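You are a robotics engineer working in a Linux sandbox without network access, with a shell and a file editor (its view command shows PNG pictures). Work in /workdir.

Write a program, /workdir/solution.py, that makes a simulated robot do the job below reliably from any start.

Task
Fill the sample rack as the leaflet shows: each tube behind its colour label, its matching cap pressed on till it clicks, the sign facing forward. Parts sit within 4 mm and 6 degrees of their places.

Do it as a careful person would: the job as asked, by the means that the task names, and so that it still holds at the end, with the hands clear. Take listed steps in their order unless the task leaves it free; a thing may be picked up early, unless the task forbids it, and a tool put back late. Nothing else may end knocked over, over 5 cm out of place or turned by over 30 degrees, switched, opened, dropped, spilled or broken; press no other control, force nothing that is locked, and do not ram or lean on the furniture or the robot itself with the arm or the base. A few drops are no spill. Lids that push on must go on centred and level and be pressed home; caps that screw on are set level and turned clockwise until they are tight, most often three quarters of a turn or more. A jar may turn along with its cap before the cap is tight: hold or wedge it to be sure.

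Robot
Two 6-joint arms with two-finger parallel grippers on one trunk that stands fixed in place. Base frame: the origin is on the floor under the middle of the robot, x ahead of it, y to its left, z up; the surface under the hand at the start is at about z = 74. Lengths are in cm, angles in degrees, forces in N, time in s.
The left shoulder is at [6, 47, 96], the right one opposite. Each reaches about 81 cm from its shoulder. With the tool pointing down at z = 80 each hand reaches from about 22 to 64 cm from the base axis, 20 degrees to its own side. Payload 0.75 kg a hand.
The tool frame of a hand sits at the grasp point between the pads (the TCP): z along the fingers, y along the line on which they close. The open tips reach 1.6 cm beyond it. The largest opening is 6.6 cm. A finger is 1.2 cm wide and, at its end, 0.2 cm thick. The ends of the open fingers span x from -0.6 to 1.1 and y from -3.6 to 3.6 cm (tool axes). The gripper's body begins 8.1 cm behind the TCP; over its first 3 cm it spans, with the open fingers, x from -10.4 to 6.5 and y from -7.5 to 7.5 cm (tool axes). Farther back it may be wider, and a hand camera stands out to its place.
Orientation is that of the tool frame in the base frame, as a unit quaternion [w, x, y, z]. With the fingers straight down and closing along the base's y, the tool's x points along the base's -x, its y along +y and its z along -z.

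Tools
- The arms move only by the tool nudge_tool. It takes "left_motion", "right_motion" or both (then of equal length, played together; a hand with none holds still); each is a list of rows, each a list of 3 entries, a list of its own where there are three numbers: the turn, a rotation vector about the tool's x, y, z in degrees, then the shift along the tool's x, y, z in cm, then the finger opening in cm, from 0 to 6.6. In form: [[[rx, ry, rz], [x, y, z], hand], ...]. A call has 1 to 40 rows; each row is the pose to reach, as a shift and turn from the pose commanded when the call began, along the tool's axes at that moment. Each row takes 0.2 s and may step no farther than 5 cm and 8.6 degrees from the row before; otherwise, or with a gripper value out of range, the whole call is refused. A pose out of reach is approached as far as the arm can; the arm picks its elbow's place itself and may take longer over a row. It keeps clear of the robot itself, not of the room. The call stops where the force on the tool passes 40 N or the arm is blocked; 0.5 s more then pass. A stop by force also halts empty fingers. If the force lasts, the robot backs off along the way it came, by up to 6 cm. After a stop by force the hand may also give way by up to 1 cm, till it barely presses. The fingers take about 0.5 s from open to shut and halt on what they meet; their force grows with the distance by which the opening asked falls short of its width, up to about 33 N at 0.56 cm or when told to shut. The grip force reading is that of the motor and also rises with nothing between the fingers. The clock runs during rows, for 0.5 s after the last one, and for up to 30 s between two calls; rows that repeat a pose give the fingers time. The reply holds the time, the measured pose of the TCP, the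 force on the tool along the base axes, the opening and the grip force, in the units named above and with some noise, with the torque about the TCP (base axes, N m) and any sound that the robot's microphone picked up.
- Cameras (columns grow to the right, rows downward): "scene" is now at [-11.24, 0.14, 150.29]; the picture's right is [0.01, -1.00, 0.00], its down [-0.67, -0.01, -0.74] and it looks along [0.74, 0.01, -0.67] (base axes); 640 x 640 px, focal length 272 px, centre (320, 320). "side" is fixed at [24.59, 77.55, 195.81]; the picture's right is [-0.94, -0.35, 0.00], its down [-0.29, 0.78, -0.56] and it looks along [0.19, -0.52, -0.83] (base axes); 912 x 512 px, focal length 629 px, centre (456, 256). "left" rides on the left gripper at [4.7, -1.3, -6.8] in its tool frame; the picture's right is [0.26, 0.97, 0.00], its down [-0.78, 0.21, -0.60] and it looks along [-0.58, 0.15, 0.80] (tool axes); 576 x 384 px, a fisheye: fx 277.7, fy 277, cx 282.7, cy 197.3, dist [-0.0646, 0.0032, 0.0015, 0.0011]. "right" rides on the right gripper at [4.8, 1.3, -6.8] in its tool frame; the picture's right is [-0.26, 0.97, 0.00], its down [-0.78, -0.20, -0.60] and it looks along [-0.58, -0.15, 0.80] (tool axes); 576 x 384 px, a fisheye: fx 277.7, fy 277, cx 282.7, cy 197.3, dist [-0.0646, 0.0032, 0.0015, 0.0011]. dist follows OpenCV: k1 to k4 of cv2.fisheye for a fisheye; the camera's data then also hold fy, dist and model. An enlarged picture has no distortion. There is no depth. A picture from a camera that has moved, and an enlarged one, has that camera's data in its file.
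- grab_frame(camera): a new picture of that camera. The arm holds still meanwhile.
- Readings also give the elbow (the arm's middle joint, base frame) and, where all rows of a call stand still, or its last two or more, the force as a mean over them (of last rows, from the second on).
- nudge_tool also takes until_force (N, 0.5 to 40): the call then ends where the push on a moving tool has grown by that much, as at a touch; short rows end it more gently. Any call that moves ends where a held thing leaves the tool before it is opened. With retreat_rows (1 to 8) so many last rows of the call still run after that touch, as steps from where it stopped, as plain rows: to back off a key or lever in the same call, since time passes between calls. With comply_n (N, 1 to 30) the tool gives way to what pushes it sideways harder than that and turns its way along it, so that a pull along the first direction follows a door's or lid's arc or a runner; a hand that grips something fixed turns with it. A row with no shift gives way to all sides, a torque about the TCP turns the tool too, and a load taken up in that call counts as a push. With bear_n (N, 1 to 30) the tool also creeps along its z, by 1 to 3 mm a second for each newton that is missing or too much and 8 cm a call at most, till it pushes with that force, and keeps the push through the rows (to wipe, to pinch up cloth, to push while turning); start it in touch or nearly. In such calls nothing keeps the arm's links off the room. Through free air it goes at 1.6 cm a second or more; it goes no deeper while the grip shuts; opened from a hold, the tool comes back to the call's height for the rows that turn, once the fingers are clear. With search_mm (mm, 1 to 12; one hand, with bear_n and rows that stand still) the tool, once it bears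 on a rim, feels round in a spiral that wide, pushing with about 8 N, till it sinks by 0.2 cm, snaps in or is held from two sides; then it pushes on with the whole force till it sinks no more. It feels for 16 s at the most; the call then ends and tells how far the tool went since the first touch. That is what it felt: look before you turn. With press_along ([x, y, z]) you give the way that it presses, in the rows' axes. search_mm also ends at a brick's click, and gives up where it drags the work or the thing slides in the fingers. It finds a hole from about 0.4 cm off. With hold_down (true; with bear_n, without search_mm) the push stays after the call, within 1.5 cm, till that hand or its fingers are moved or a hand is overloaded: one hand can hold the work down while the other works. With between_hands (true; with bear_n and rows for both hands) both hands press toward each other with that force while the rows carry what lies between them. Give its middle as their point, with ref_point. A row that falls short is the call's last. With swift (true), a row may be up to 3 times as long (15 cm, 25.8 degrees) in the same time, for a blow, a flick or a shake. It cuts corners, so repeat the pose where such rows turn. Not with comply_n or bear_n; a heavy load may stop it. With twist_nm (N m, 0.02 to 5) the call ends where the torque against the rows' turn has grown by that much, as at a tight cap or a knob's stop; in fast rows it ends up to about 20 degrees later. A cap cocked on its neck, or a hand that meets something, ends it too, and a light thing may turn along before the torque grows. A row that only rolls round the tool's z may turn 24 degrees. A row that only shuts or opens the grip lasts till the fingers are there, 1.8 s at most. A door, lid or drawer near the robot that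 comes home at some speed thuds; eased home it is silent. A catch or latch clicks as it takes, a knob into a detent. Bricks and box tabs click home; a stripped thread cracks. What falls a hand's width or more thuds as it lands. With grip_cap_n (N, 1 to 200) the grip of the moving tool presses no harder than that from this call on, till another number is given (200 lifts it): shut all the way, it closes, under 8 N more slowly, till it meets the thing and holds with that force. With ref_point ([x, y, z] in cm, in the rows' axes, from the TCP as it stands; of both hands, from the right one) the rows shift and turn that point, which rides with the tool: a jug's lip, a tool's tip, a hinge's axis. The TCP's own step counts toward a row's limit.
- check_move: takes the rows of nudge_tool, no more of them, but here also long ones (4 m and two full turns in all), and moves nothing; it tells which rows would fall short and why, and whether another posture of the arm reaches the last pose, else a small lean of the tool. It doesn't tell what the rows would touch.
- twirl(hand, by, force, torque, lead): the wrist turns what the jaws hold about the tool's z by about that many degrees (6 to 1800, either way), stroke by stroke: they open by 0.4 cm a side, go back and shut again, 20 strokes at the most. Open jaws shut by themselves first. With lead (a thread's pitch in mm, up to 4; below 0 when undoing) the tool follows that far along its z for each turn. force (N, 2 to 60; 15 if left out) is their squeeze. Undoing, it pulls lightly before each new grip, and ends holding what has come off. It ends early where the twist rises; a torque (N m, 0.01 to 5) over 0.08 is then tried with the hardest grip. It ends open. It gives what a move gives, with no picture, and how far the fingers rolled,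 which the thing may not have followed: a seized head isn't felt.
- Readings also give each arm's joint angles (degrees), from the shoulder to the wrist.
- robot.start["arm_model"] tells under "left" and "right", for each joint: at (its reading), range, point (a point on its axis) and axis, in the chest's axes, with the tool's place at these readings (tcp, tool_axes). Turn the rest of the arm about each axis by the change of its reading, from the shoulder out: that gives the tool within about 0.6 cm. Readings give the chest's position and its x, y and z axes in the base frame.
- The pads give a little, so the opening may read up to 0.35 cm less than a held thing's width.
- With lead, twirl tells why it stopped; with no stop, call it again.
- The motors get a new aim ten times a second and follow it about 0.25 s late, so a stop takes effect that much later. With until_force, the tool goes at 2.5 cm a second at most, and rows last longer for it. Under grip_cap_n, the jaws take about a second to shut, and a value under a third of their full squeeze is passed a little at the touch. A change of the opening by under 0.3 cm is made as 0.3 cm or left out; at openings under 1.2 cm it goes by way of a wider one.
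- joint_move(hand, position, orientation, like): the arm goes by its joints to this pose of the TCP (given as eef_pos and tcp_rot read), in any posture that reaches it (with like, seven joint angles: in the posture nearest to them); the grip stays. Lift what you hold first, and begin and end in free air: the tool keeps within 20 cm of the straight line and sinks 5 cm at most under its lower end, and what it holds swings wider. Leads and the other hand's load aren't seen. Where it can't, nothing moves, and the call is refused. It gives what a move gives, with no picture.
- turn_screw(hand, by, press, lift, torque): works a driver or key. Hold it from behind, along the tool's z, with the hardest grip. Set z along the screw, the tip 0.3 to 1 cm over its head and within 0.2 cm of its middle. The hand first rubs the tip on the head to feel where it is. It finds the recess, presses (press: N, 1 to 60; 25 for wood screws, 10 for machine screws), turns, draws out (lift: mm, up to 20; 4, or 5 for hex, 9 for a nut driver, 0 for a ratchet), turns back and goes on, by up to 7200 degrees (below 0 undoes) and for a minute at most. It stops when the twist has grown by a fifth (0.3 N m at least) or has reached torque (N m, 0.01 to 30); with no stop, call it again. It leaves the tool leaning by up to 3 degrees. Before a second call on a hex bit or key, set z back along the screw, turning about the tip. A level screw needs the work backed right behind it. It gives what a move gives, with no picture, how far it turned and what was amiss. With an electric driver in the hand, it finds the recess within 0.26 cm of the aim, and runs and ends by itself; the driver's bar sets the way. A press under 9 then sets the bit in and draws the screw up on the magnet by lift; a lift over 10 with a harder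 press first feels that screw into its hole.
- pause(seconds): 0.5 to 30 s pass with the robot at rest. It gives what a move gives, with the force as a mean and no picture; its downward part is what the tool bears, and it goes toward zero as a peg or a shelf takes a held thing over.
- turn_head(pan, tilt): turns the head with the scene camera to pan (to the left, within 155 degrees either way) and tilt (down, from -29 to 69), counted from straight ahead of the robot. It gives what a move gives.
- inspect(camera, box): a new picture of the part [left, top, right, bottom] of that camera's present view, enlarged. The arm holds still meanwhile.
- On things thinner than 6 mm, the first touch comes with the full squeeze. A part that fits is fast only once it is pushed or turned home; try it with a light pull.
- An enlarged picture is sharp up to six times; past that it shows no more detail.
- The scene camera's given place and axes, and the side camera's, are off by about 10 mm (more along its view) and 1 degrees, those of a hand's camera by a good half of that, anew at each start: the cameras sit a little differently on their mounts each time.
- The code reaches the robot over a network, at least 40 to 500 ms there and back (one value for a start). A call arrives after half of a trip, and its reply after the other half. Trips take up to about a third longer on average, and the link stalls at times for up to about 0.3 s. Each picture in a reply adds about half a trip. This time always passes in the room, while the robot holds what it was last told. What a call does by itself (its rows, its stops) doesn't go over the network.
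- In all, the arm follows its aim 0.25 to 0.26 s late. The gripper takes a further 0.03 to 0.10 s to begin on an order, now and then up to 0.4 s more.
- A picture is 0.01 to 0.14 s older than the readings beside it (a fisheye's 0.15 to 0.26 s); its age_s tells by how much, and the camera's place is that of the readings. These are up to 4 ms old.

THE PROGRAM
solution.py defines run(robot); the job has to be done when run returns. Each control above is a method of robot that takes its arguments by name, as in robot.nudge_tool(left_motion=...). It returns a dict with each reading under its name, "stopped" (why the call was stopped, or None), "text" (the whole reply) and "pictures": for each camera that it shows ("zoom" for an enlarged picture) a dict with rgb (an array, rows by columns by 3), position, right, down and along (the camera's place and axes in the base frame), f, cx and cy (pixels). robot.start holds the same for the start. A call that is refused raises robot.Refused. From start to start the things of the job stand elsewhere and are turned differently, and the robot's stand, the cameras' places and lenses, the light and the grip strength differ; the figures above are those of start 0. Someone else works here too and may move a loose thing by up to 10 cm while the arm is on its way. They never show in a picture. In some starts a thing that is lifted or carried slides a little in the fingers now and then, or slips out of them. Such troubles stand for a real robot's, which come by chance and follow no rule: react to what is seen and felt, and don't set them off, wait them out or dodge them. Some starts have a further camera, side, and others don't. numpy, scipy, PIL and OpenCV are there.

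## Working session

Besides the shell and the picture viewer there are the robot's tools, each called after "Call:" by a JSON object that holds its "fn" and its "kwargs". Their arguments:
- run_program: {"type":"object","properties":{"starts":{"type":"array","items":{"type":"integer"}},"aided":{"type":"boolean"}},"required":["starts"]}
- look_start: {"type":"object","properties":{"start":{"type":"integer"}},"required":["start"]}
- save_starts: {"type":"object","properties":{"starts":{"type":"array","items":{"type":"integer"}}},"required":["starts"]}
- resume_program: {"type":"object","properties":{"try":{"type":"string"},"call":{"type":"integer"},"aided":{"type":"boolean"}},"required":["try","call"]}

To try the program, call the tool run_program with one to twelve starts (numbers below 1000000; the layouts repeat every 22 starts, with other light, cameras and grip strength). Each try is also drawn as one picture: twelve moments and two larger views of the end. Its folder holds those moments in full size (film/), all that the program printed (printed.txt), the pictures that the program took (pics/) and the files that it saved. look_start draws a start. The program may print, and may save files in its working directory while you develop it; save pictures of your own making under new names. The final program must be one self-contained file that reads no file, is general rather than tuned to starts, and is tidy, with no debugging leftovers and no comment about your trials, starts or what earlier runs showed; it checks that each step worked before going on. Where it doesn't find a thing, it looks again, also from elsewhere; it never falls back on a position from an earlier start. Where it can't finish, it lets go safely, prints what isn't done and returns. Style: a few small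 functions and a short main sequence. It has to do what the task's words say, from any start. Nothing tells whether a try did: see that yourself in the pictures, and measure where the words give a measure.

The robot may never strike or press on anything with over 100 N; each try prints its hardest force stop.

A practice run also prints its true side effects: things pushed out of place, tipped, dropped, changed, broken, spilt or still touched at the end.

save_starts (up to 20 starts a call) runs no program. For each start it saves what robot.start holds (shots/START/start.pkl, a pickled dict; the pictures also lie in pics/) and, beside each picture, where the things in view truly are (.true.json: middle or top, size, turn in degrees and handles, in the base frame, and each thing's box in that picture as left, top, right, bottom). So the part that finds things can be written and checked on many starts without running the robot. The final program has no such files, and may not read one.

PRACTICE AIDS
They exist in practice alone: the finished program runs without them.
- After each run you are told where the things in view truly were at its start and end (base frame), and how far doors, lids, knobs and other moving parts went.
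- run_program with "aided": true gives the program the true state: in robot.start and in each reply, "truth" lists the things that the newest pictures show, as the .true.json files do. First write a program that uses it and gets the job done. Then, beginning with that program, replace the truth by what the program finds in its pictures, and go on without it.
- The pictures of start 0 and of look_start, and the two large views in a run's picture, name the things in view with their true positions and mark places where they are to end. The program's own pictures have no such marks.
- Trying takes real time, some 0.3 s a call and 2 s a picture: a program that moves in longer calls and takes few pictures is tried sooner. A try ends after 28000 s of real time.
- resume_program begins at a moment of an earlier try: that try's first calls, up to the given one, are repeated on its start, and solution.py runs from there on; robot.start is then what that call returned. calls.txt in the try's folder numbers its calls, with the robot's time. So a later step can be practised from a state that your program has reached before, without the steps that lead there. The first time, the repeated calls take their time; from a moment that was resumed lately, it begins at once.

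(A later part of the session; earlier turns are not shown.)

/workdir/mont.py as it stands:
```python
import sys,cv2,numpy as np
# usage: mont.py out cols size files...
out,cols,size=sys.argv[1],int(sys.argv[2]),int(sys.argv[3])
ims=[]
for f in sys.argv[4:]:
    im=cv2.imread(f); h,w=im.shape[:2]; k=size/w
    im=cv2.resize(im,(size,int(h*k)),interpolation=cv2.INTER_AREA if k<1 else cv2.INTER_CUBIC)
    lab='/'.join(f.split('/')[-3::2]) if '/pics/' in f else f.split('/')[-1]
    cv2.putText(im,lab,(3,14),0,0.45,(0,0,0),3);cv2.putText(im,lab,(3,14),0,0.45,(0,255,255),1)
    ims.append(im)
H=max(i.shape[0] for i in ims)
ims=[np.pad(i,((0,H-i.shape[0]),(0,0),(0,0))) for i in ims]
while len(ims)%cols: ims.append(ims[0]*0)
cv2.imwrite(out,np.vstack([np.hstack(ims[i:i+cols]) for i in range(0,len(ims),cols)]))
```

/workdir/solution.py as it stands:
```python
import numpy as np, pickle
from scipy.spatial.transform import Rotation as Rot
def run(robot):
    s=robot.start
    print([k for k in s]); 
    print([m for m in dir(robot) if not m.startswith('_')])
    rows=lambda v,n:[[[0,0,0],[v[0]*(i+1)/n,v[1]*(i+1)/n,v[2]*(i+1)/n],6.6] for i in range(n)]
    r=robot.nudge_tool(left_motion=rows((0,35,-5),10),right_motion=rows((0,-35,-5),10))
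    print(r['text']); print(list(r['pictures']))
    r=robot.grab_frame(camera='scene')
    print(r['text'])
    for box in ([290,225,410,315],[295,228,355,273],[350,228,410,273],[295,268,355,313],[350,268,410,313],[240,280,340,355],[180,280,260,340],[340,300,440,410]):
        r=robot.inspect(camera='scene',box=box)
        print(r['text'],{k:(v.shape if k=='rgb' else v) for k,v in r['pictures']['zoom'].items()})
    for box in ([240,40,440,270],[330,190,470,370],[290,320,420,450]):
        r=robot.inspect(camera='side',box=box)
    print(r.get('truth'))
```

View /workdir/v/a.png

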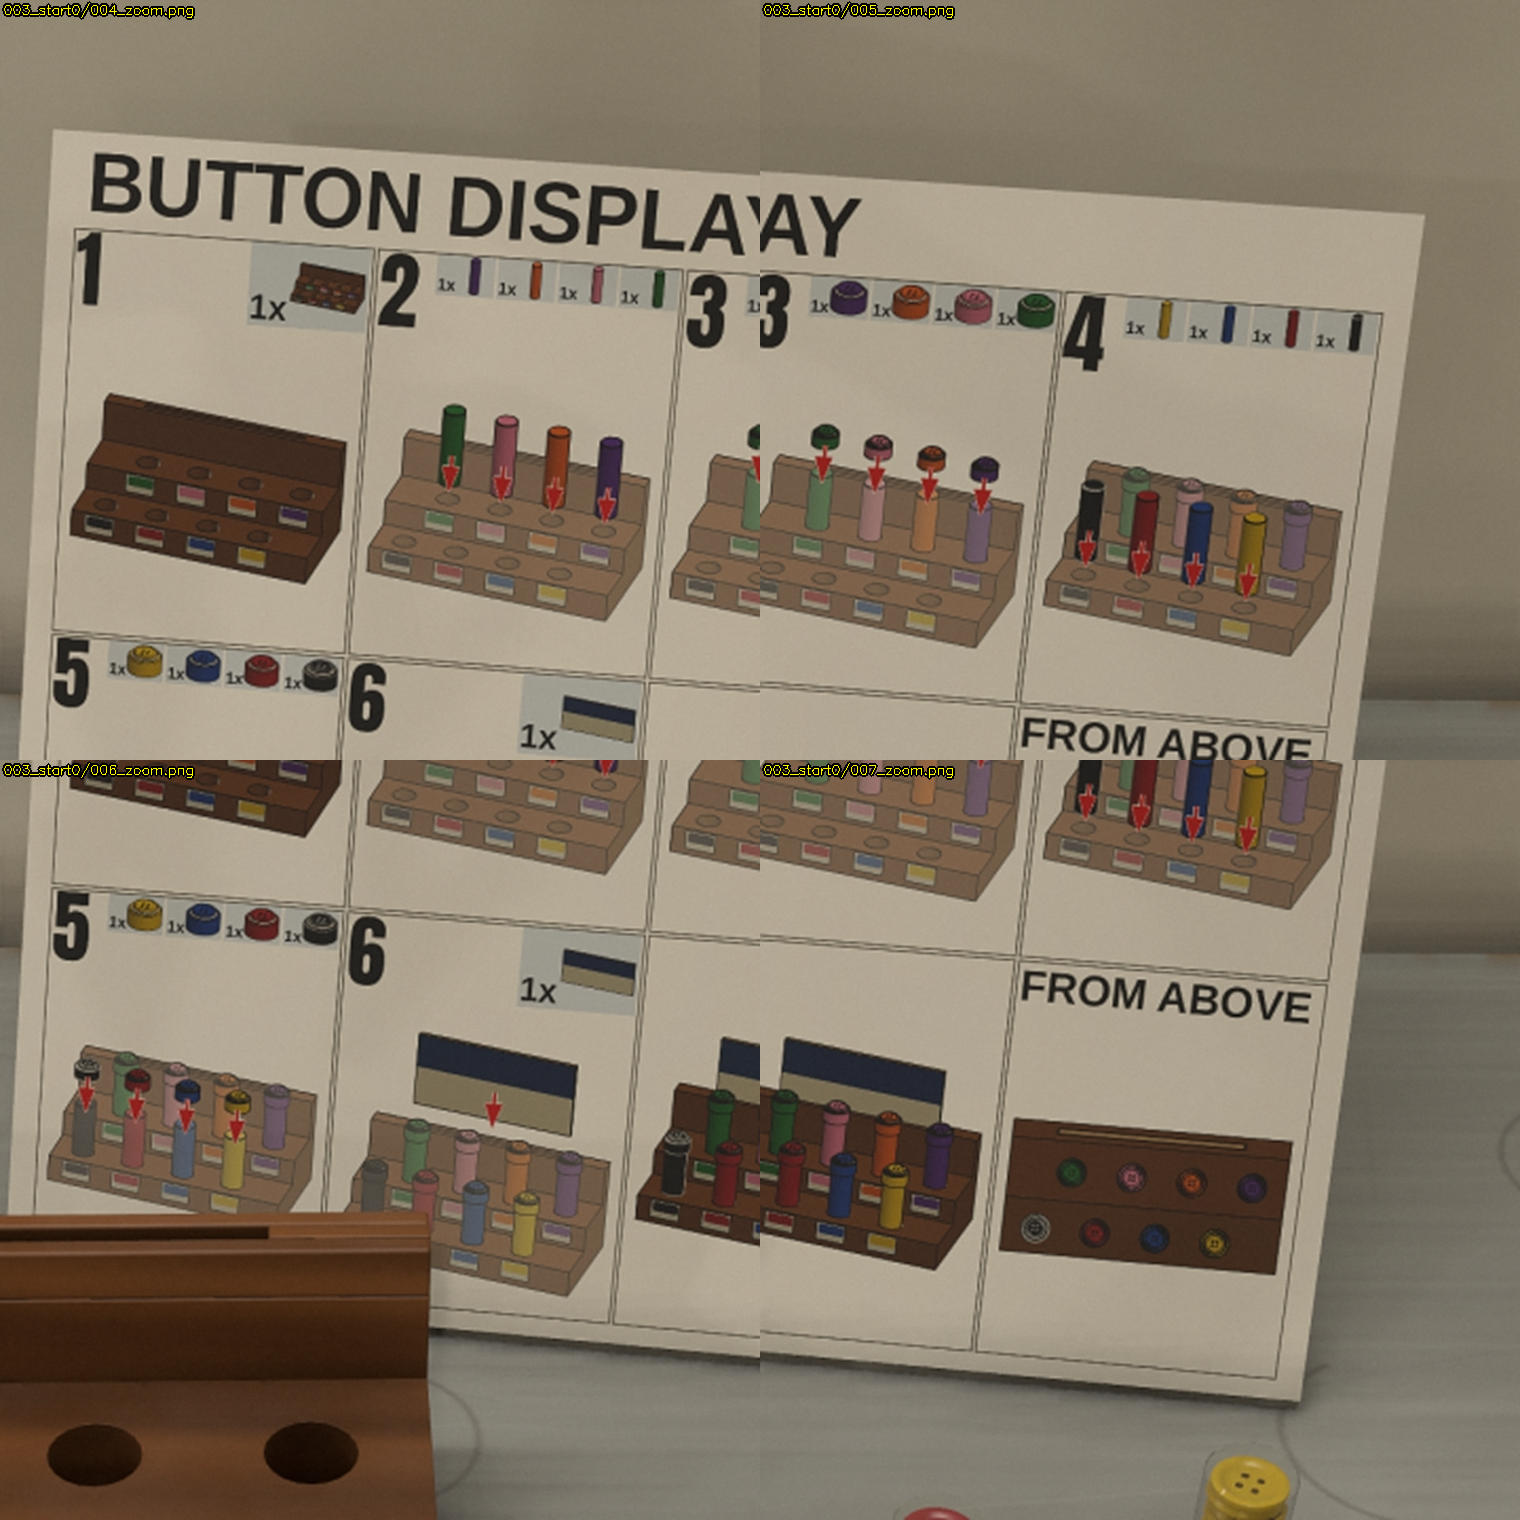

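View /workdir/v/b.png

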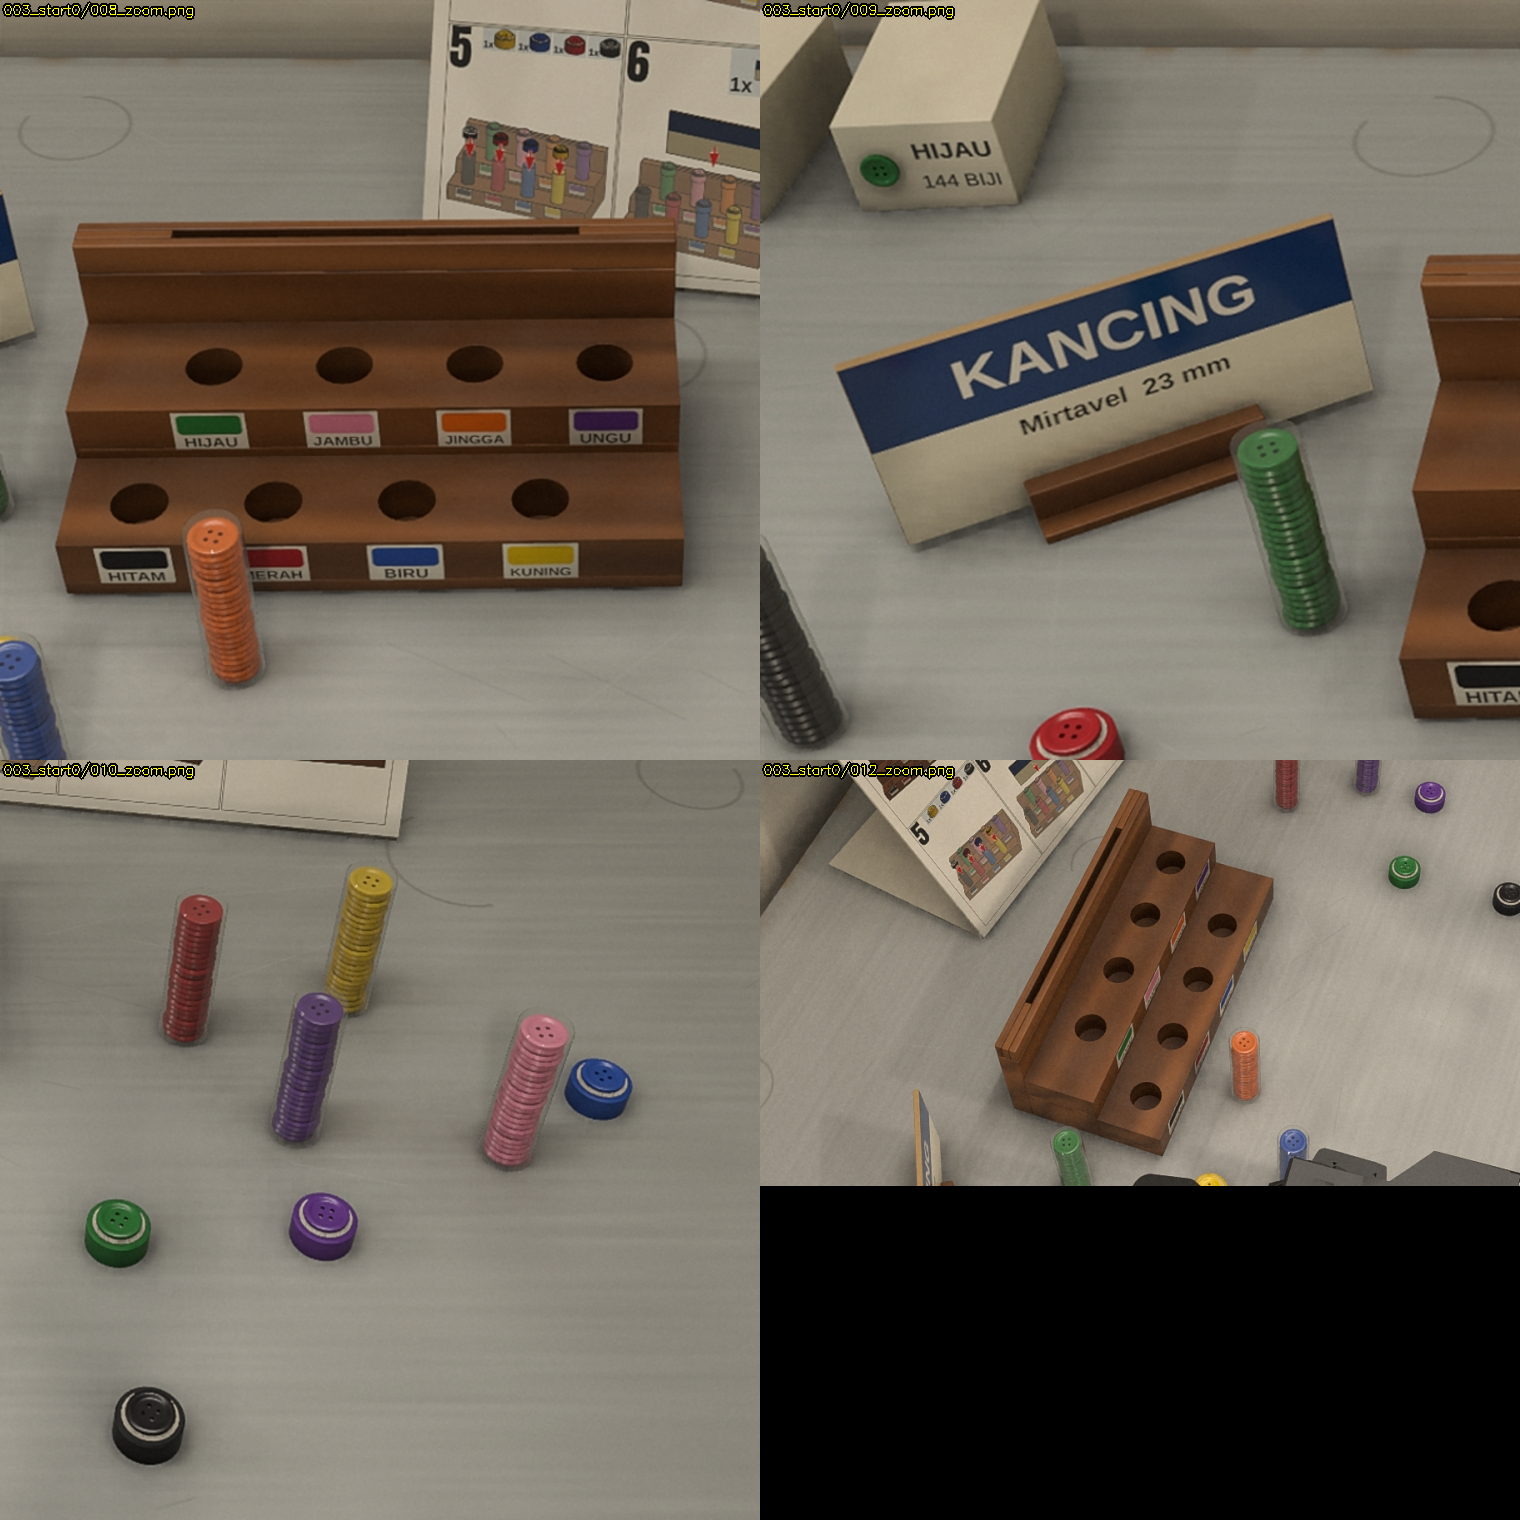

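```bash
cd /workdir; cat > geo.py <<'EOF'
import numpy as np, json, cv2
from scipy.optimize import least_squares
from scipy.spatial.transform import Rotation as Rot
P='runs/003_start0/pics/'
def load(n):
    c=json.load(open(P+n+'.json')); c['im']=cv2.imread(P+n+'.png'); return c
for n in ('008_zoom','012_zoom'):
    c=load(n); im=c['im']; print(im.shape,{k:v for k,v in c.items() if k!='im'})
    big=cv2.resize(im,None,fx=2.2 if n=='008_zoom' else 2.6,fy=2.2 if n=='008_zoom' else 2.6,interpolation=cv2.INTER_CUBIC)
    big=(255*(big/255.)**0.6).astype(np.uint8)
    if n=='008_zoom': big=big[380:1130]
    else: big=big[50:1280,680:1700]
    cv2.imwrite(f'v/{n}.png',big)
EOF
python3 geo.py
```

```text
(640, 640, 3) {'position': [-11.24, 0.14, 150.29], 'right': [0.0149, -0.9999, 0.0], 'down': [-0.6723, -0.01, -0.7402], 'along': [0.7401, 0.0111, -0.6724], 'f': 1743.6, 'cx': 512.0, 'cy': 336.0, 'age_s': 0.024}
(512, 912, 3) {'position': [24.59, 77.55, 195.81], 'right': [-0.9363, -0.3511, 0.0], 'down': [-0.292, 0.7789, -0.555], 'along': [0.1949, -0.5197, -0.8318], 'f': 1788.7, 'cx': 615.3, 'cy': 187.7, 'age_s': 0.094}
```

View /workdir/v/008_zoom.png

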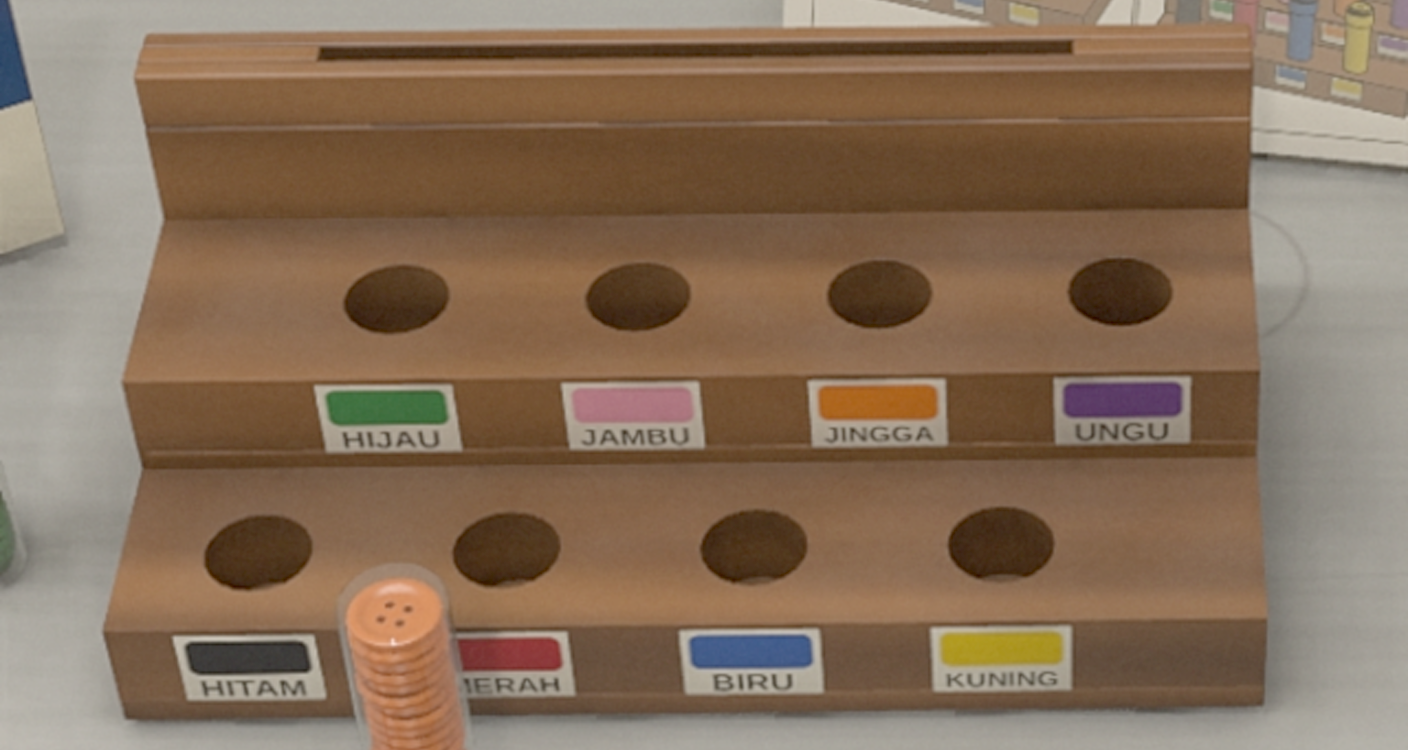

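View /workdir/v/012_zoom.png

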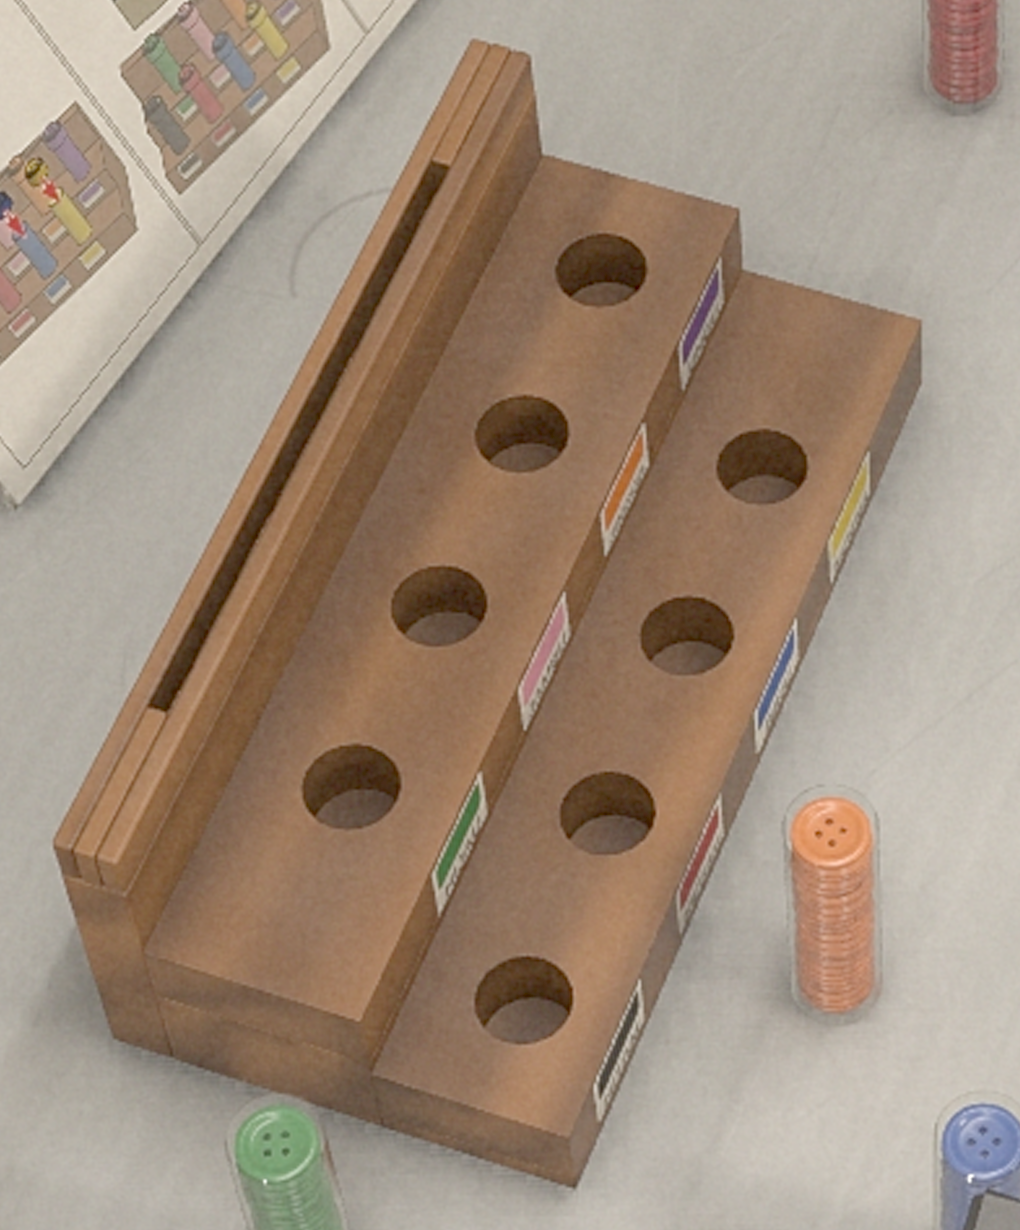

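```bash
cd /workdir; cat > geo2.py <<'EOF'
import numpy as np, json, cv2
from scipy.optimize import least_squares
from scipy.spatial.transform import Rotation as Rot
P='runs/003_start0/pics/'
A=json.load(open(P+'008_zoom.json'));B=json.load(open(P+'012_zoom.json'))
names='yw ym h1 h2 yb yf pitch xb0 xf0 sx s0 s1 hs lw lz0 lz1 lu0 lu1'.split()
x0=[5.2,-1,3,6,2,-4,6.4,-8,-11.2,10.1,5.9,6.6,9.5,1.85,.5,2.7,3.5,5.7]
def pts(g):
    g=dict(zip(names,g)); globals().update(g)
    a=[((148,35),(-15,7.3,11.8)),((137,75),(-15,yw,11.8)),((1253,66),(15,yw,11.8)),((1250,24),(15,7.3,11.8)),((164,219),(-15,yw,h2)),((1248,208),(15,yw,h2)),
    ((124,381),(-15,ym,h2)),((1259,370),(15,ym,h2)),((143,468),(-15,ym,h1)),((1256,457),(15,ym,h1)),((105,631),(-15,-7.3,h1)),((1267,618),(15,-7.3,h1)),((126,717),(-15,-7.3,0)),((1264,704),(15,-7.3,0)),
    ((321,47),(-sx,s1,11.8)),((318,60),(-sx,s0,11.8)),((1073,41),(sx,s1,11.8)),((1073,54),(sx,s0,11.8)),((147,128),(-15,yw,hs)),((1251,118),(15,yw,hs)),
    ((930,627),(xf0+3*pitch-lw,-7.3,lz1)),((1072,626),(xf0+3*pitch+lw,-7.3,lz1)),((934,691),(xf0+3*pitch-lw,-7.3,lz0)),((1072,689),(xf0+3*pitch+lw,-7.3,lz0)),
    ((1053,378),(xb0+3*pitch-lw,ym,lu1)),((1191,377),(xb0+3*pitch+lw,ym,lu1)),((1055,444),(xb0+3*pitch-lw,ym,lu0)),((1190,443),(xb0+3*pitch+lw,ym,lu0))]
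    a+=[(p,(xb0+i*pitch,yb,h2)) for i,p in enumerate([(396,298),(638,296),(879,293),(1120,291)])]
    a+=[(p,(xf0+i*pitch,yf,h1)) for i,p in enumerate([(258,552),(506,549),(754,546),(1001,544)])]
    b=[((54,846),(-15,7.3,11.8)),((122,863),(-15,yw,11.8)),((473,39),(15,7.3,11.8)),((529,54),(15,yw,11.8)),((147,953),(-15,yw,h2)),((541,155),(15,yw,h2)),((361,1020),(-15,ym,h2)),((739,209),(15,ym,h2)),
    ((374,1071),(-15,ym,h1)),((743,269),(15,ym,h1)),((570,1137),(-15,-7.3,h1)),((921,321),(15,-7.3,h1)),((577,1186),(-15,-7.3,0)),((921,381),(15,-7.3,0)),((112,1036),(-15,7.3,0)),
    ((146,706),(-sx,s1,11.8)),((166,711),(-sx,s0,11.8)),((433,160),(sx,s1,11.8)),((449,165),(sx,s0,11.8))]
    b+=[(p,(xb0+i*pitch,yb,h2)) for i,p in enumerate([(351,787),(439,606),(521,433),(601,270)])]
    b+=[(p,(xf0+i*pitch,yf,h1)) for i,p in enumerate([(524,1000),(607,812),(686,635),(762,466)])]
    return a,b
def proj(c,X,e):
    R=np.array([c['right'],c['down'],c['along']]); R=Rot.from_rotvec(e[:3]).as_matrix()@R
    q=(X-np.array(c['position'])-e[3:])@R.T
    return np.c_[q[:,0]/q[:,2]*c['f']+c['cx'],q[:,1]/q[:,2]*c['f']+c['cy']]
Rr=Rot.from_euler('z',-89,degrees=True).as_matrix()
def res(x):
    a,b=pts(x[12:]); out=[]
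    for c,l,e,k,o in ((A,a,x[:6],2.2,(0,380)),(B,b,x[6:12],2.6,(680,50))):
        X=np.array([p[1] for p in l])@Rr.T+[62.7,12.1,74]
        u=(np.array([p[0] for p in l])+o+.5)/k
        out.append((proj(c,X,e)-u).ravel())
    out.append(x[:12]*np.array([57,57,57,1,1,1]*2)*.3)
    return np.concatenate(out)
r=least_squares(res,np.r_[np.zeros(12),x0])
print(np.sqrt(np.mean(r.fun**2)),np.round(r.x[:12]*np.array([57,57,57,1,1,1]*2),2))
print({n:round(float(v),2) for n,v in zip(names,r.x[12:])})
print('hole d',105/248*r.x[12+6], 103/241.5*r.x[18])
EOF
python3 geo2.py
```

```text
0.5880144623482793 [-0.59 -1.11 -0.48 -3.1   1.32 -1.57 -0.45  0.11 -0.34  0.69 -0.27  1.57]
{'yw': 5.33, 'ym': -1.3, 'h1': 3.51, 'h2': 6.76, 'yb': 1.92, 'yf': -4.51, 'pitch': 6.53, 'xb0': -8.22, 'xf0': -11.48, 'sx': 10.19, 's0': 6.03, 's1': 6.6, 'hs': 10.01, 'lw': 1.83, 'lz0': 0.84, 'lz1': 3.24, 'lu0': 4.11, 'lu1': 6.5}
hole d 2.766032662547272 2.7863763514584448
```

```bash
cd /workdir; mkdir -p dev; cat > dev/exlib.py <<'EOF'
import numpy as np, pickle, cv2
from scipy.spatial.transform import Rotation as Rot
np.set_printoptions(precision=2,suppress=True,linewidth=200)
LOG=[]
def tool_rot(az,tilt,roll=0):
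    """fingers lean by tilt toward azimuth az"""
    return (Rot.from_euler('z',az,degrees=True)*Rot.from_euler('y',180-tilt,degrees=True)*Rot.from_euler('z',roll,degrees=True)).as_matrix()
def quat(q): return Rot.from_quat([q[1],q[2],q[3],q[0]]).as_matrix()
def rv(R): return np.degrees(Rot.from_matrix(R).as_rotvec())
def keep(r,tag):
    d={k:v for k,v in r.items() if k!='pictures'}
    d['tag']=tag
    d['pictures']={c:{k:(cv2.imencode('.png',v[...,::-1])[1] if k=='rgb' else v) for k,v in p.items()} for c,p in r.get('pictures',{}).items()}
    LOG.append(d); return r
def save(): pickle.dump(LOG,open('log.pkl','wb'))
class Arm:
    def __init__(s,robot,side):
        s.robot,s.side=robot,side; s.read(robot.start); s.cp,s.cR=s.p.copy(),s.R.copy(); s.grip=min(6.6,s.w)
        s.sh=np.array([6,47 if side=='left' else -47,96.])
    def read(s,r):
        s.r=r; s.p=np.array(r[s.side+'_eef_pos']); s.R=quat(r[s.side+'_tcp_rot']); s.f=np.array(r[s.side+'_ft_force']); s.w=r[s.side+'_gripper_width']; s.q=np.array(r[s.side+'_joint angles']); s.gf=r[s.side+'_grip_force']
    def az(s,p): return np.degrees(np.arctan2(p[1]-s.sh[1],p[0]-s.sh[0]))
    def rows(s,p,R,step=4,grip=None,hold=0,turn=8):
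        d=s.cR.T@(np.array(p)-s.cp); w=rv(s.cR.T@R)
        n=int(max(1,np.ceil(np.linalg.norm(d)/step),np.ceil(np.linalg.norm(w)/turn)))
        if grip is not None: s.grip=grip
        rows=[[list(map(float,w*(i+1)/n)),list(map(float,d*(i+1)/n)),s.grip] for i in range(n)]
        return rows+[rows[-1]]*hold
    def go(s,p=None,R=None,step=4,grip=None,hold=0,tag='',quiet=False,**kw):
        p=s.cp if p is None else np.array(p,float); R=s.cR if R is None else R
        rows=s.rows(p,R,step,grip,hold)
        r=s.robot.nudge_tool(**{s.side+'_motion':rows},**kw); s.read(r); keep(r,tag); LOG[-1]['cmd']=(s.side,p.copy(),R.copy())
        s.cp,s.cR=p.copy(),R.copy()
        if r['stopped']: s.cp=s.p.copy()
        if not quiet: s.show(tag)
        return r
    def show(s,tag=''):
        r=s.r
        known=('time_s','left_','right_','chest','head','left joints','right joints')
        extra=[l for l in r['text'].split('\n') if not l.startswith(known)]
        print(f"{r['time_s']:.1f} {tag} {s.side[0]} p",s.p,'err',s.p-s.cp,rv(s.R@s.cR.T),'f',s.f,'w',s.w,s.gf,'q',s.q[[0,1,3,4,5,6]],r['stopped'] or '',extra or '')
    def settle(s,p,R,n=2,tag='settle'):
        for i in range(n): s.go(s.cp+np.array(p)-s.p,R@s.R.T@s.cR,tag=tag)
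def truth(r): return {t['name']:t for t in r.get('truth',[])}
EOF
cat > dev/e1.py <<'EOF'
def run(robot):
    L,Rr=Arm(robot,'left'),Arm(robot,'right')
    keep(robot.start,'start')
    T=truth(robot.start); rk=T['sample rack']
    Rk=Rot.from_euler('z',rk['yaw'],degrees=True).as_matrix(); c=np.array([*rk['centre'][:2],74])
    Rr.go([30,-45,105],tool_rot(0,0))
    hole=c+Rk@[-11.4,-4.5,3.5]
    print('hole',hole)
    for tilt,h,roll in ((20,16,0),(20,10,0),(40,16,0),(40,10,0),(60,16,0),(40,16,90),(40,16,170),(20,16,170),(20,16,90),(20,16,0),(20,5,0)):
        p=hole+[0,0,h]; R=tool_rot(L.az(p),tilt,roll)
        L.go(p,R,tag=f'{tilt},{h},{roll}',hold=2)
        keep(robot.grab_frame(camera='left'),f'pic {tilt},{h},{roll}')
    L.go(grip=0,hold=3,tag='shut')
    keep(robot.grab_frame(camera='left'),'shut')
    L.settle(p,R)
    keep(robot.grab_frame(camera='left'),'shut')
    keep(robot.inspect(camera='scene',box=[230,220,350,340]),'z')
    keep(robot.inspect(camera='side',box=[380,150,560,300]),'z')
    L.go(L.cp+[0,0,-5],step=.5,until_force=10,tag='down')
    keep(robot.grab_frame(camera='left'),'in')
    keep(robot.inspect(camera='scene',box=[230,220,350,340]),'z')
    for i in range(4):
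        r=L.go(L.cp+[-2.5,0,0],step=.5,tag='drag')
        print(truth(r).get('sample rack'))
    keep(robot.grab_frame(camera='left'),'in')
    L.go(L.cp+[0,0,10],tag='up')
    r=keep(robot.grab_frame(camera='scene'),'end')
    print(truth(r).get('sample rack'))
    save()
EOF
cat dev/exlib.py dev/e1.py > solution.py
```

```text
(no output)
```

Call:
{"fn": "run_program", "kwargs": {"starts": [11], "aided": true}}

```text
start 11: the program ran to its end; ended at 54 s after 40 calls; force stops 0; side effects: none; picture: runs/004_start11/film.png
truly, at the start (base frame, cm): sample rack middle [56.2, -1.5, 79.9], turned -92.0 degrees; black button tube middle [63.2, 43.3, 78.8], turned -76.0 degrees; red button tube middle [57.3, -20.4, 78.8], turned -95.0 degrees; blue button tube middle [52.6, 26.6, 78.8], turned -88.0 degrees; yellow button tube middle [58.3, -33.3, 78.8], turned -83.0 degrees; green button tube middle [52.1, 37.8, 78.8], turned -121.0 degrees; pink button tube middle [54.6, -37.8, 78.8], turned -3.0 degrees; orange button tube middle [55.8, 21.9, 78.8], turned -104.0 degrees; purple button tube middle [51.7, -27.4, 78.8], turned -110.0 degrees; header sign middle [62.0, 29.5, 79.2], turned -89.0 degrees; black tube cap middle [33.2, -18.6, 75.0], turned 107.0 degrees; red tube cap middle [40.1, 32.4, 75.0], turned -48.0 degrees; blue tube cap middle [35.3, -39.5, 75.0], turned -145.0 degrees; yellow tube cap middle [41.5, 17.8, 75.0], turned -104.0 degrees; green tube cap middle [39.6, -16.2, 75.0], turned 67.0 degrees; pink tube cap middle [34.8, 23.6, 75.0], turned 131.0 degrees
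truly, at the end (base frame, cm): sample rack middle [53.1, -1.1, 79.9], turned -80.0 degrees; black button tube middle [63.2, 43.3, 78.8], turned -76.0 degrees; red button tube middle [57.3, -20.4, 78.8], turned -95.0 degrees; blue button tube middle [52.6, 26.6, 78.8], turned -88.0 degrees; yellow button tube middle [58.3, -33.3, 78.8], turned -83.0 degrees; green button tube middle [52.1, 37.8, 78.8], turned -121.0 degrees; pink button tube middle [54.6, -37.8, 78.8], turned -3.0 degrees; orange button tube middle [55.8, 21.9, 78.8], turned -104.0 degrees; purple button tube middle [51.7, -27.4, 78.8], turned -110.0 degrees; header sign middle [62.0, 29.5, 79.2], turned -89.0 degrees; black tube cap middle [33.2, -18.6, 75.0], turned 107.0 degrees; red tube cap middle [40.1, 32.4, 75.0], turned -48.0 degrees; blue tube cap middle [35.3, -39.5, 75.0], turned -145.0 degrees; yellow tube cap middle [41.5, 17.8, 75.0], turned -104.0 degrees; green tube cap middle [39.6, -16.2, 75.0], turned 67.0 degrees; pink tube cap middle [34.8, 23.6, 75.0], turned 131.0 degrees
26.7  -18.73  -0.01] f [-13.1   9.9   1.2] w 0.0 20.6 q [  37.4   43.6   73.3 -173.9  -39.6  175.1]  ['left hand out of reach, approached as far as the arm can: row 1 (row 1: joint 4, 6 at its end (1 is at the shoulder); short by 0.7 cm and 5.0 degrees)']
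42.7 down l p [54.    8.66 79.71] err [0. 0. 0.] [-26.85 -18.82   0.2 ] f [12.1 -7.8  3. ] w 0.0 20.4 q [  37.3   48.8   67.6 -173.9  -40.   175.2] stopped in row 8 (left hand): the force on the tool changed by as much as was asked; the commanded pose now lies on the row's line, as far along as the tool got ["stopped in row 8 (left hand): the force on the tool changed by as much as was asked; the commanded pose now lies on the row's line, as far along as the tool got"]
45.7 drag l p [52.87  9.24 79.29] err [ 1.37  0.58 -0.42] [-27.49 -19.97   0.42] f [ 23.  -10.9  -1.1] w 0.0 20.2 q [  37.7   46.3   73.9 -173.8  -34.9  175.4]  
{'name': 'sample rack', 'centre': [56.1, -1.5, 79.9], 'size': [30.0, 14.6, 11.8], 'yaw': -91.0, 'tilt': 0, 'foot_top_z': [74.0, 85.8]}
47.3 drag l p [52.08  9.27 79.43] err [ 3.08  0.61 -0.28] [-28.03 -20.4    0.21] f [ 24.2 -11.    2.5] w 0.0 20.5 q [  38.1   44.7   77.  -173.5  -32.6  175.4]  ['left hand out of reach, approached as far as the arm can: row 4 (row 4: joint 6 at its end (1 is at the shoulder); short by 0.6 cm and 1.0 degrees)']
{'name': 'sample rack', 'centre': [55.7, -1.5, 79.9], 'size': [30.0, 14.6, 11.8], 'yaw': -90.0, 'tilt': 0, 'foot_top_z': [74.0, 85.8]}
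49.3 drag l p [50.52  9.22 79.63] err [ 4.02  0.56 -0.08] [-29.19 -21.26   0.41] f [25.3 -9.8  5.5] w 0.0 20.1 q [  39.1   42.    82.4 -172.8  -28.5  175.7]  
{'name': 'sample rack', 'centre': [54.8, -1.4, 79.9], 'size': [30.0, 14.6, 11.8], 'yaw': -86.0, 'tilt': 0, 'foot_top_z': [74.0, 85.8]}
51.1 drag l p [49.39  9.24 79.71] err [5.39 0.58 0.  ] [-30.  -21.7  -0.2] f [25.3 -7.2 10.2] w 0.0 19.8 q [  39.8   40.2   86.1 -172.   -25.7  175. ]  ['left hand out of reach, approached as far as the arm can: row 5 (row 5: joint 6 at its end (1 is at the shoulder); short by 0.6 cm and 1.0 degrees)']
{'name': 'sample rack', 'centre': [54.2, -1.3, 79.9], 'size': [30.0, 14.6, 11.8], 'yaw': -84.0, 'tilt': 0, 'foot_top_z': [74.0, 85.8]}
53.0 up l p [43.47 13.2  84.69] err [-0.53  4.54 -5.02] [-27.99 -17.33  -1.13] f [10.3 -8.6 -3.6] w 0.0 20.4 q [  40.2   25.3  100.7 -170.8  -30.7  173.5]  
{'name': 'sample rack', 'centre': [53.1, -1.1, 79.9], 'size': [30.0, 14.6, 11.8], 'yaw': -80.0, 'tilt': 0, 'foot_top_z': [74.0, 85.8]}
```

```bash
cd /workdir; D=$(ls -d runs/*|tail -1); echo $D; cat $D/printed.txt; ls $D $D/pics
```

```text
runs/004_start11
2.2  r p [ 30.29 -44.87 104.88] err [ 0.29  0.13 -0.12] [0.23 0.23 0.  ] f [10.   0.8  3.9] w 6.61 0.1 q [  4.8 -21.7 114.    0.3  87.9   4.8]  
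hole [52.1  10.05 77.5 ]
4.6 20,16,0 l p [51.75 10.19 93.72] err [-0.35  0.14  0.22] [-0.12  0.28  0.25] f [-13.7  11.5  -1.9] w 6.61 0.1 q [38.7 35.5 63.   0.2 61.7  0.1]  
6.7 20,10,0 l p [52.16  9.85 88.45] err [ 0.06 -0.2   0.95] [-0.74 -0.5   0.06] f [ 3.1 -3.4  4.3] w 6.61 0.0 q [38.7 38.6 68.   0.3 52.5  0. ]  
9.0 40,16,0 l p [52.03  9.98 91.96] err [-0.07 -0.07 -1.54] [ 0.72  1.76 -0.15] f [ 13.9 -10.3  -1.2] w 6.61 0.2 q [38.6 27.8 85.9  1.1 28.1 -0.9]  
11.1 40,10,0 l p [52.25  9.77 88.48] err [ 0.15 -0.28  0.98] [-0.77 -0.17 -0.07] f [ 2.5 -1.9  5.1] w 6.61 0.0 q [38.6 30.7 89.5  1.7 19.2 -1.5]  
13.4 60,16,0 l p [52.2  10.04 92.1 ] err [ 0.1  -0.01 -1.4 ] [0.5  1.38 0.16] f [12.4 -8.1 -3.6] w 6.61 0.0 q [ 38.6  25.2 101.8  -3.   -5.5   3.3]  
17.8 40,16,90 l p [51.79 10.06 93.81] err [-0.31  0.01  0.31] [-3.23  1.85  0.44] f [-8.3 13.  -1.9] w 6.61 0.2 q [  37.8   25.3   87.5 -173.1  -26.8   85.9]  
21.6 40,16,170 l p [51.86 10.01 93.93] err [-0.24 -0.04  0.43] [-3.03  2.01  0.39] f [-6.4 10.2 -0.4] w 6.61 0.0 q [  37.8   25.4   87.  -173.2  -27.4    5.8]  
23.1 20,16,170 l p [51.88  9.99 93.94] err [-0.22 -0.06  0.44] [-15.43 -13.67   0.9 ] f [-6.   9.1 -0.6] w 6.61 0.0 q [  37.8   25.4   86.9 -173.2  -27.4    5.8]  ['left hand out of reach, approached as far as the arm can: row 1 (row 1: joint 4 at its end (1 is at the shoulder); short by 0.2 cm and 7.0 degrees)']
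27.0 20,16,90 l p [51.99  9.93 93.98] err [-0.11 -0.12  0.48] [-15.44 -14.15   0.15] f [2.3 3.1 3. ] w 6.61 0.1 q [  37.8   25.5   86.9 -173.1  -27.1   84.9]  
31.1 20,16,0 l p [51.96  9.97 93.91] err [-0.14 -0.08  0.41] [-15.48 -13.97   0.62] f [-1.8  7.5 -1. ] w 6.61 0.0 q [  37.8   25.5   86.8 -173.2  -27.2  175.3]  
33.4 20,5,0 l p [54.83  7.72 83.4 ] err [ 2.73 -2.33  0.9 ] [-14.32 -13.96   0.52] f [-10.4  11.6   2.7] w 6.61 0.1 q [  38.1   41.6   80.1 -172.9  -18.7  174.4]  
35.9 shut l p [54.99  7.58 83.57] err [ 2.89 -2.47  1.07] [-14.63 -14.53   0.32] f [-1.8  4.3  2.6] w 0.0 20.6 q [  38.1   41.6   80.  -172.8  -18.1  174. ]  
37.8 settle l p [53.03  8.87 81.91] err [ 3.82 -3.65  0.48] [-21.69 -17.91   0.57] f [-14.   10.6   2.7] w 0.0 20.7 q [  37.9   43.4   74.4 -173.8  -35.4  175.3]  ['left hand out of reach, approached as far as the arm can: row 3 (row 3: joint 4, 6 at its end (1 is at the shoulder); short by 1.2 cm and 8.0 degrees)']
38.8 settle l p [52.63  9.62 81.8 ] err [ 4.35 -4.08 -0.22] [-26.7  -18.73  -0.01] f [-13.1   9.9   1.2] w 0.0 20.6 q [  37.4   43.6   73.3 -173.9  -39.6  175.1]  ['left hand out of reach, approached as far as the arm can: row 1 (row 1: joint 4, 6 at its end (1 is at the shoulder); short by 0.7 cm and 5.0 degrees)']
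42.7 down l p [54.    8.66 79.71] err [0. 0. 0.] [-26.85 -18.82   0.2 ] f [12.1 -7.8  3. ] w 0.0 20.4 q [  37.3   48.8   67.6 -173.9  -40.   175.2] stopped in row 8 (left hand): the force on the tool changed by as much as was asked; the commanded pose now lies on the row's line, as far along as the tool got ["stopped in row 8 (left hand): the force on the tool changed by as much as was asked; the commanded pose now lies on the row's line, as far along as the tool got"]
45.7 drag l p [52.87  9.24 79.29] err [ 1.37  0.58 -0.42] [-27.49 -19.97   0.42] f [ 23.  -10.9  -1.1] w 0.0 20.2 q [  37.7   46.3   73.9 -173.8  -34.9  175.4]  
{'name': 'sample rack', 'centre': [56.1, -1.5, 79.9], 'size': [30.0, 14.6, 11.8], 'yaw': -91.0, 'tilt': 0, 'foot_top_z': [74.0, 85.8]}
47.3 drag l p [52.08  9.27 79.43] err [ 3.08  0.61 -0.28] [-28.03 -20.4    0.21] f [ 24.2 -11.    2.5] w 0.0 20.5 q [  38.1   44.7   77.  -173.5  -32.6  175.4]  ['left hand out of reach, approached as far as the arm can: row 4 (row 4: joint 6 at its end (1 is at the shoulder); short by 0.6 cm and 1.0 degrees)']
{'name': 'sample rack', 'centre': [55.7, -1.5, 79.9], 'size': [30.0, 14.6, 11.8], 'yaw': -90.0, 'tilt': 0, 'foot_top_z': [74.0, 85.8]}
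49.3 drag l p [50.52  9.22 79.63] err [ 4.02  0.56 -0.08] [-29.19 -21.26   0.41] f [25.3 -9.8  5.5] w 0.0 20.1 q [  39.1   42.    82.4 -172.8  -28.5  175.7]  
{'name': 'sample rack', 'centre': [54.8, -1.4, 79.9], 'size': [30.0, 14.6, 11.8], 'yaw': -86.0, 'tilt': 0, 'foot_top_z': [74.0, 85.8]}
51.1 drag l p [49.39  9.24 79.71] err [5.39 0.58 0.  ] [-30.  -21.7  -0.2] f [25.3 -7.2 10.2] w 0.0 19.8 q [  39.8   40.2   86.1 -172.   -25.7  175. ]  ['left hand out of reach, approached as far as the arm can: row 5 (row 5: joint 6 at its end (1 is at the shoulder); short by 0.6 cm and 1.0 degrees)']
{'name': 'sample rack', 'centre': [54.2, -1.3, 79.9], 'size': [30.0, 14.6, 11.8], 'yaw': -84.0, 'tilt': 0, 'foot_top_z': [74.0, 85.8]}
53.0 up l p [43.47 13.2  84.69] err [-0.53  4.54 -5.02] [-27.99 -17.33  -1.13] f [10.3 -8.6 -3.6] w 0.0 20.4 q [  40.2   25.3  100.7 -170.8  -30.7  173.5]  
{'name': 'sample rack', 'centre': [53.1, -1.1, 79.9], 'size': [30.0, 14.6, 11.8], 'yaw': -80.0, 'tilt': 0, 'foot_top_z': [74.0, 85.8]}
runs/004_start11:
calls.txt
film
film.png
log.pkl
pics
printed.txt
solution.py

runs/004_start11/pics:
000_left.json
000_left.png
000_right.json
000_right.png
000_scene.json
000_scene.png
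000_side.json
000_side.png
003_left.json
003_left.png
006_left.json
006_left.png
008_left.json
008_left.png
010_left.json
010_left.png
013_left.json
013_left.png
015_left.json
015_left.png
018_left.json
018_left.png
020_left.json
020_left.png
023_left.json
023_left.png
025_left.json
025_left.png
028_left.json
028_left.png
030_left.json
030_left.png
034_left.json
034_left.png
035_zoom.json
035_zoom.png
036_zoom.json
036_zoom.png
038_left.json
038_left.png
039_zoom.json
039_zoom.png
046_left.json
046_left.png
048_scene.json
048_scene.png
```

```bash
cd /workdir; P=runs/004_start11/pics; python3 mont.py v/a.png 3 520 $P/003_left.png $P/006_left.png $P/008_left.png $P/013_left.png $P/015_left.png $P/018_left.png $P/034_left.png $P/038_left.png $P/036_zoom.png;  python3 mont.py v/b.png 2 640 $P/035_zoom.png $P/039_zoom.png; cat runs/004_start11/calls.txt | tr '\n' ';'
```

```text
1 2.2 s nudge_tool;2 4.6 s nudge_tool;3 4.9 s grab_frame;4 6.7 s nudge_tool;5 7.0 s grab_frame;6 9.0 s nudge_tool;7 9.3 s grab_frame;8 11.1 s nudge_tool;9 11.4 s grab_frame;10 13.4 s nudge_tool;11 13.7 s grab_frame;12 17.8 s nudge_tool;13 18.1 s grab_frame;14 21.6 s nudge_tool;15 22.0 s grab_frame;16 23.1 s nudge_tool;17 23.5 s grab_frame;18 27.0 s nudge_tool;19 27.4 s grab_frame;20 31.1 s nudge_tool;21 31.4 s grab_frame;22 33.4 s nudge_tool;23 33.7 s grab_frame;24 35.9 s nudge_tool;25 36.2 s grab_frame;26 37.8 s nudge_tool;27 38.8 s nudge_tool;28 39.1 s grab_frame;29 39.6 s inspect;30 40.1 s inspect;31 42.7 s nudge_tool;32 43.0 s grab_frame;33 43.5 s inspect;34 45.7 s nudge_tool;35 47.3 s nudge_tool;36 49.3 s nudge_tool;37 51.1 s nudge_tool;38 51.5 s grab_frame;39 53.0 s nudge_tool;40 53.3 s grab_frame;
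```

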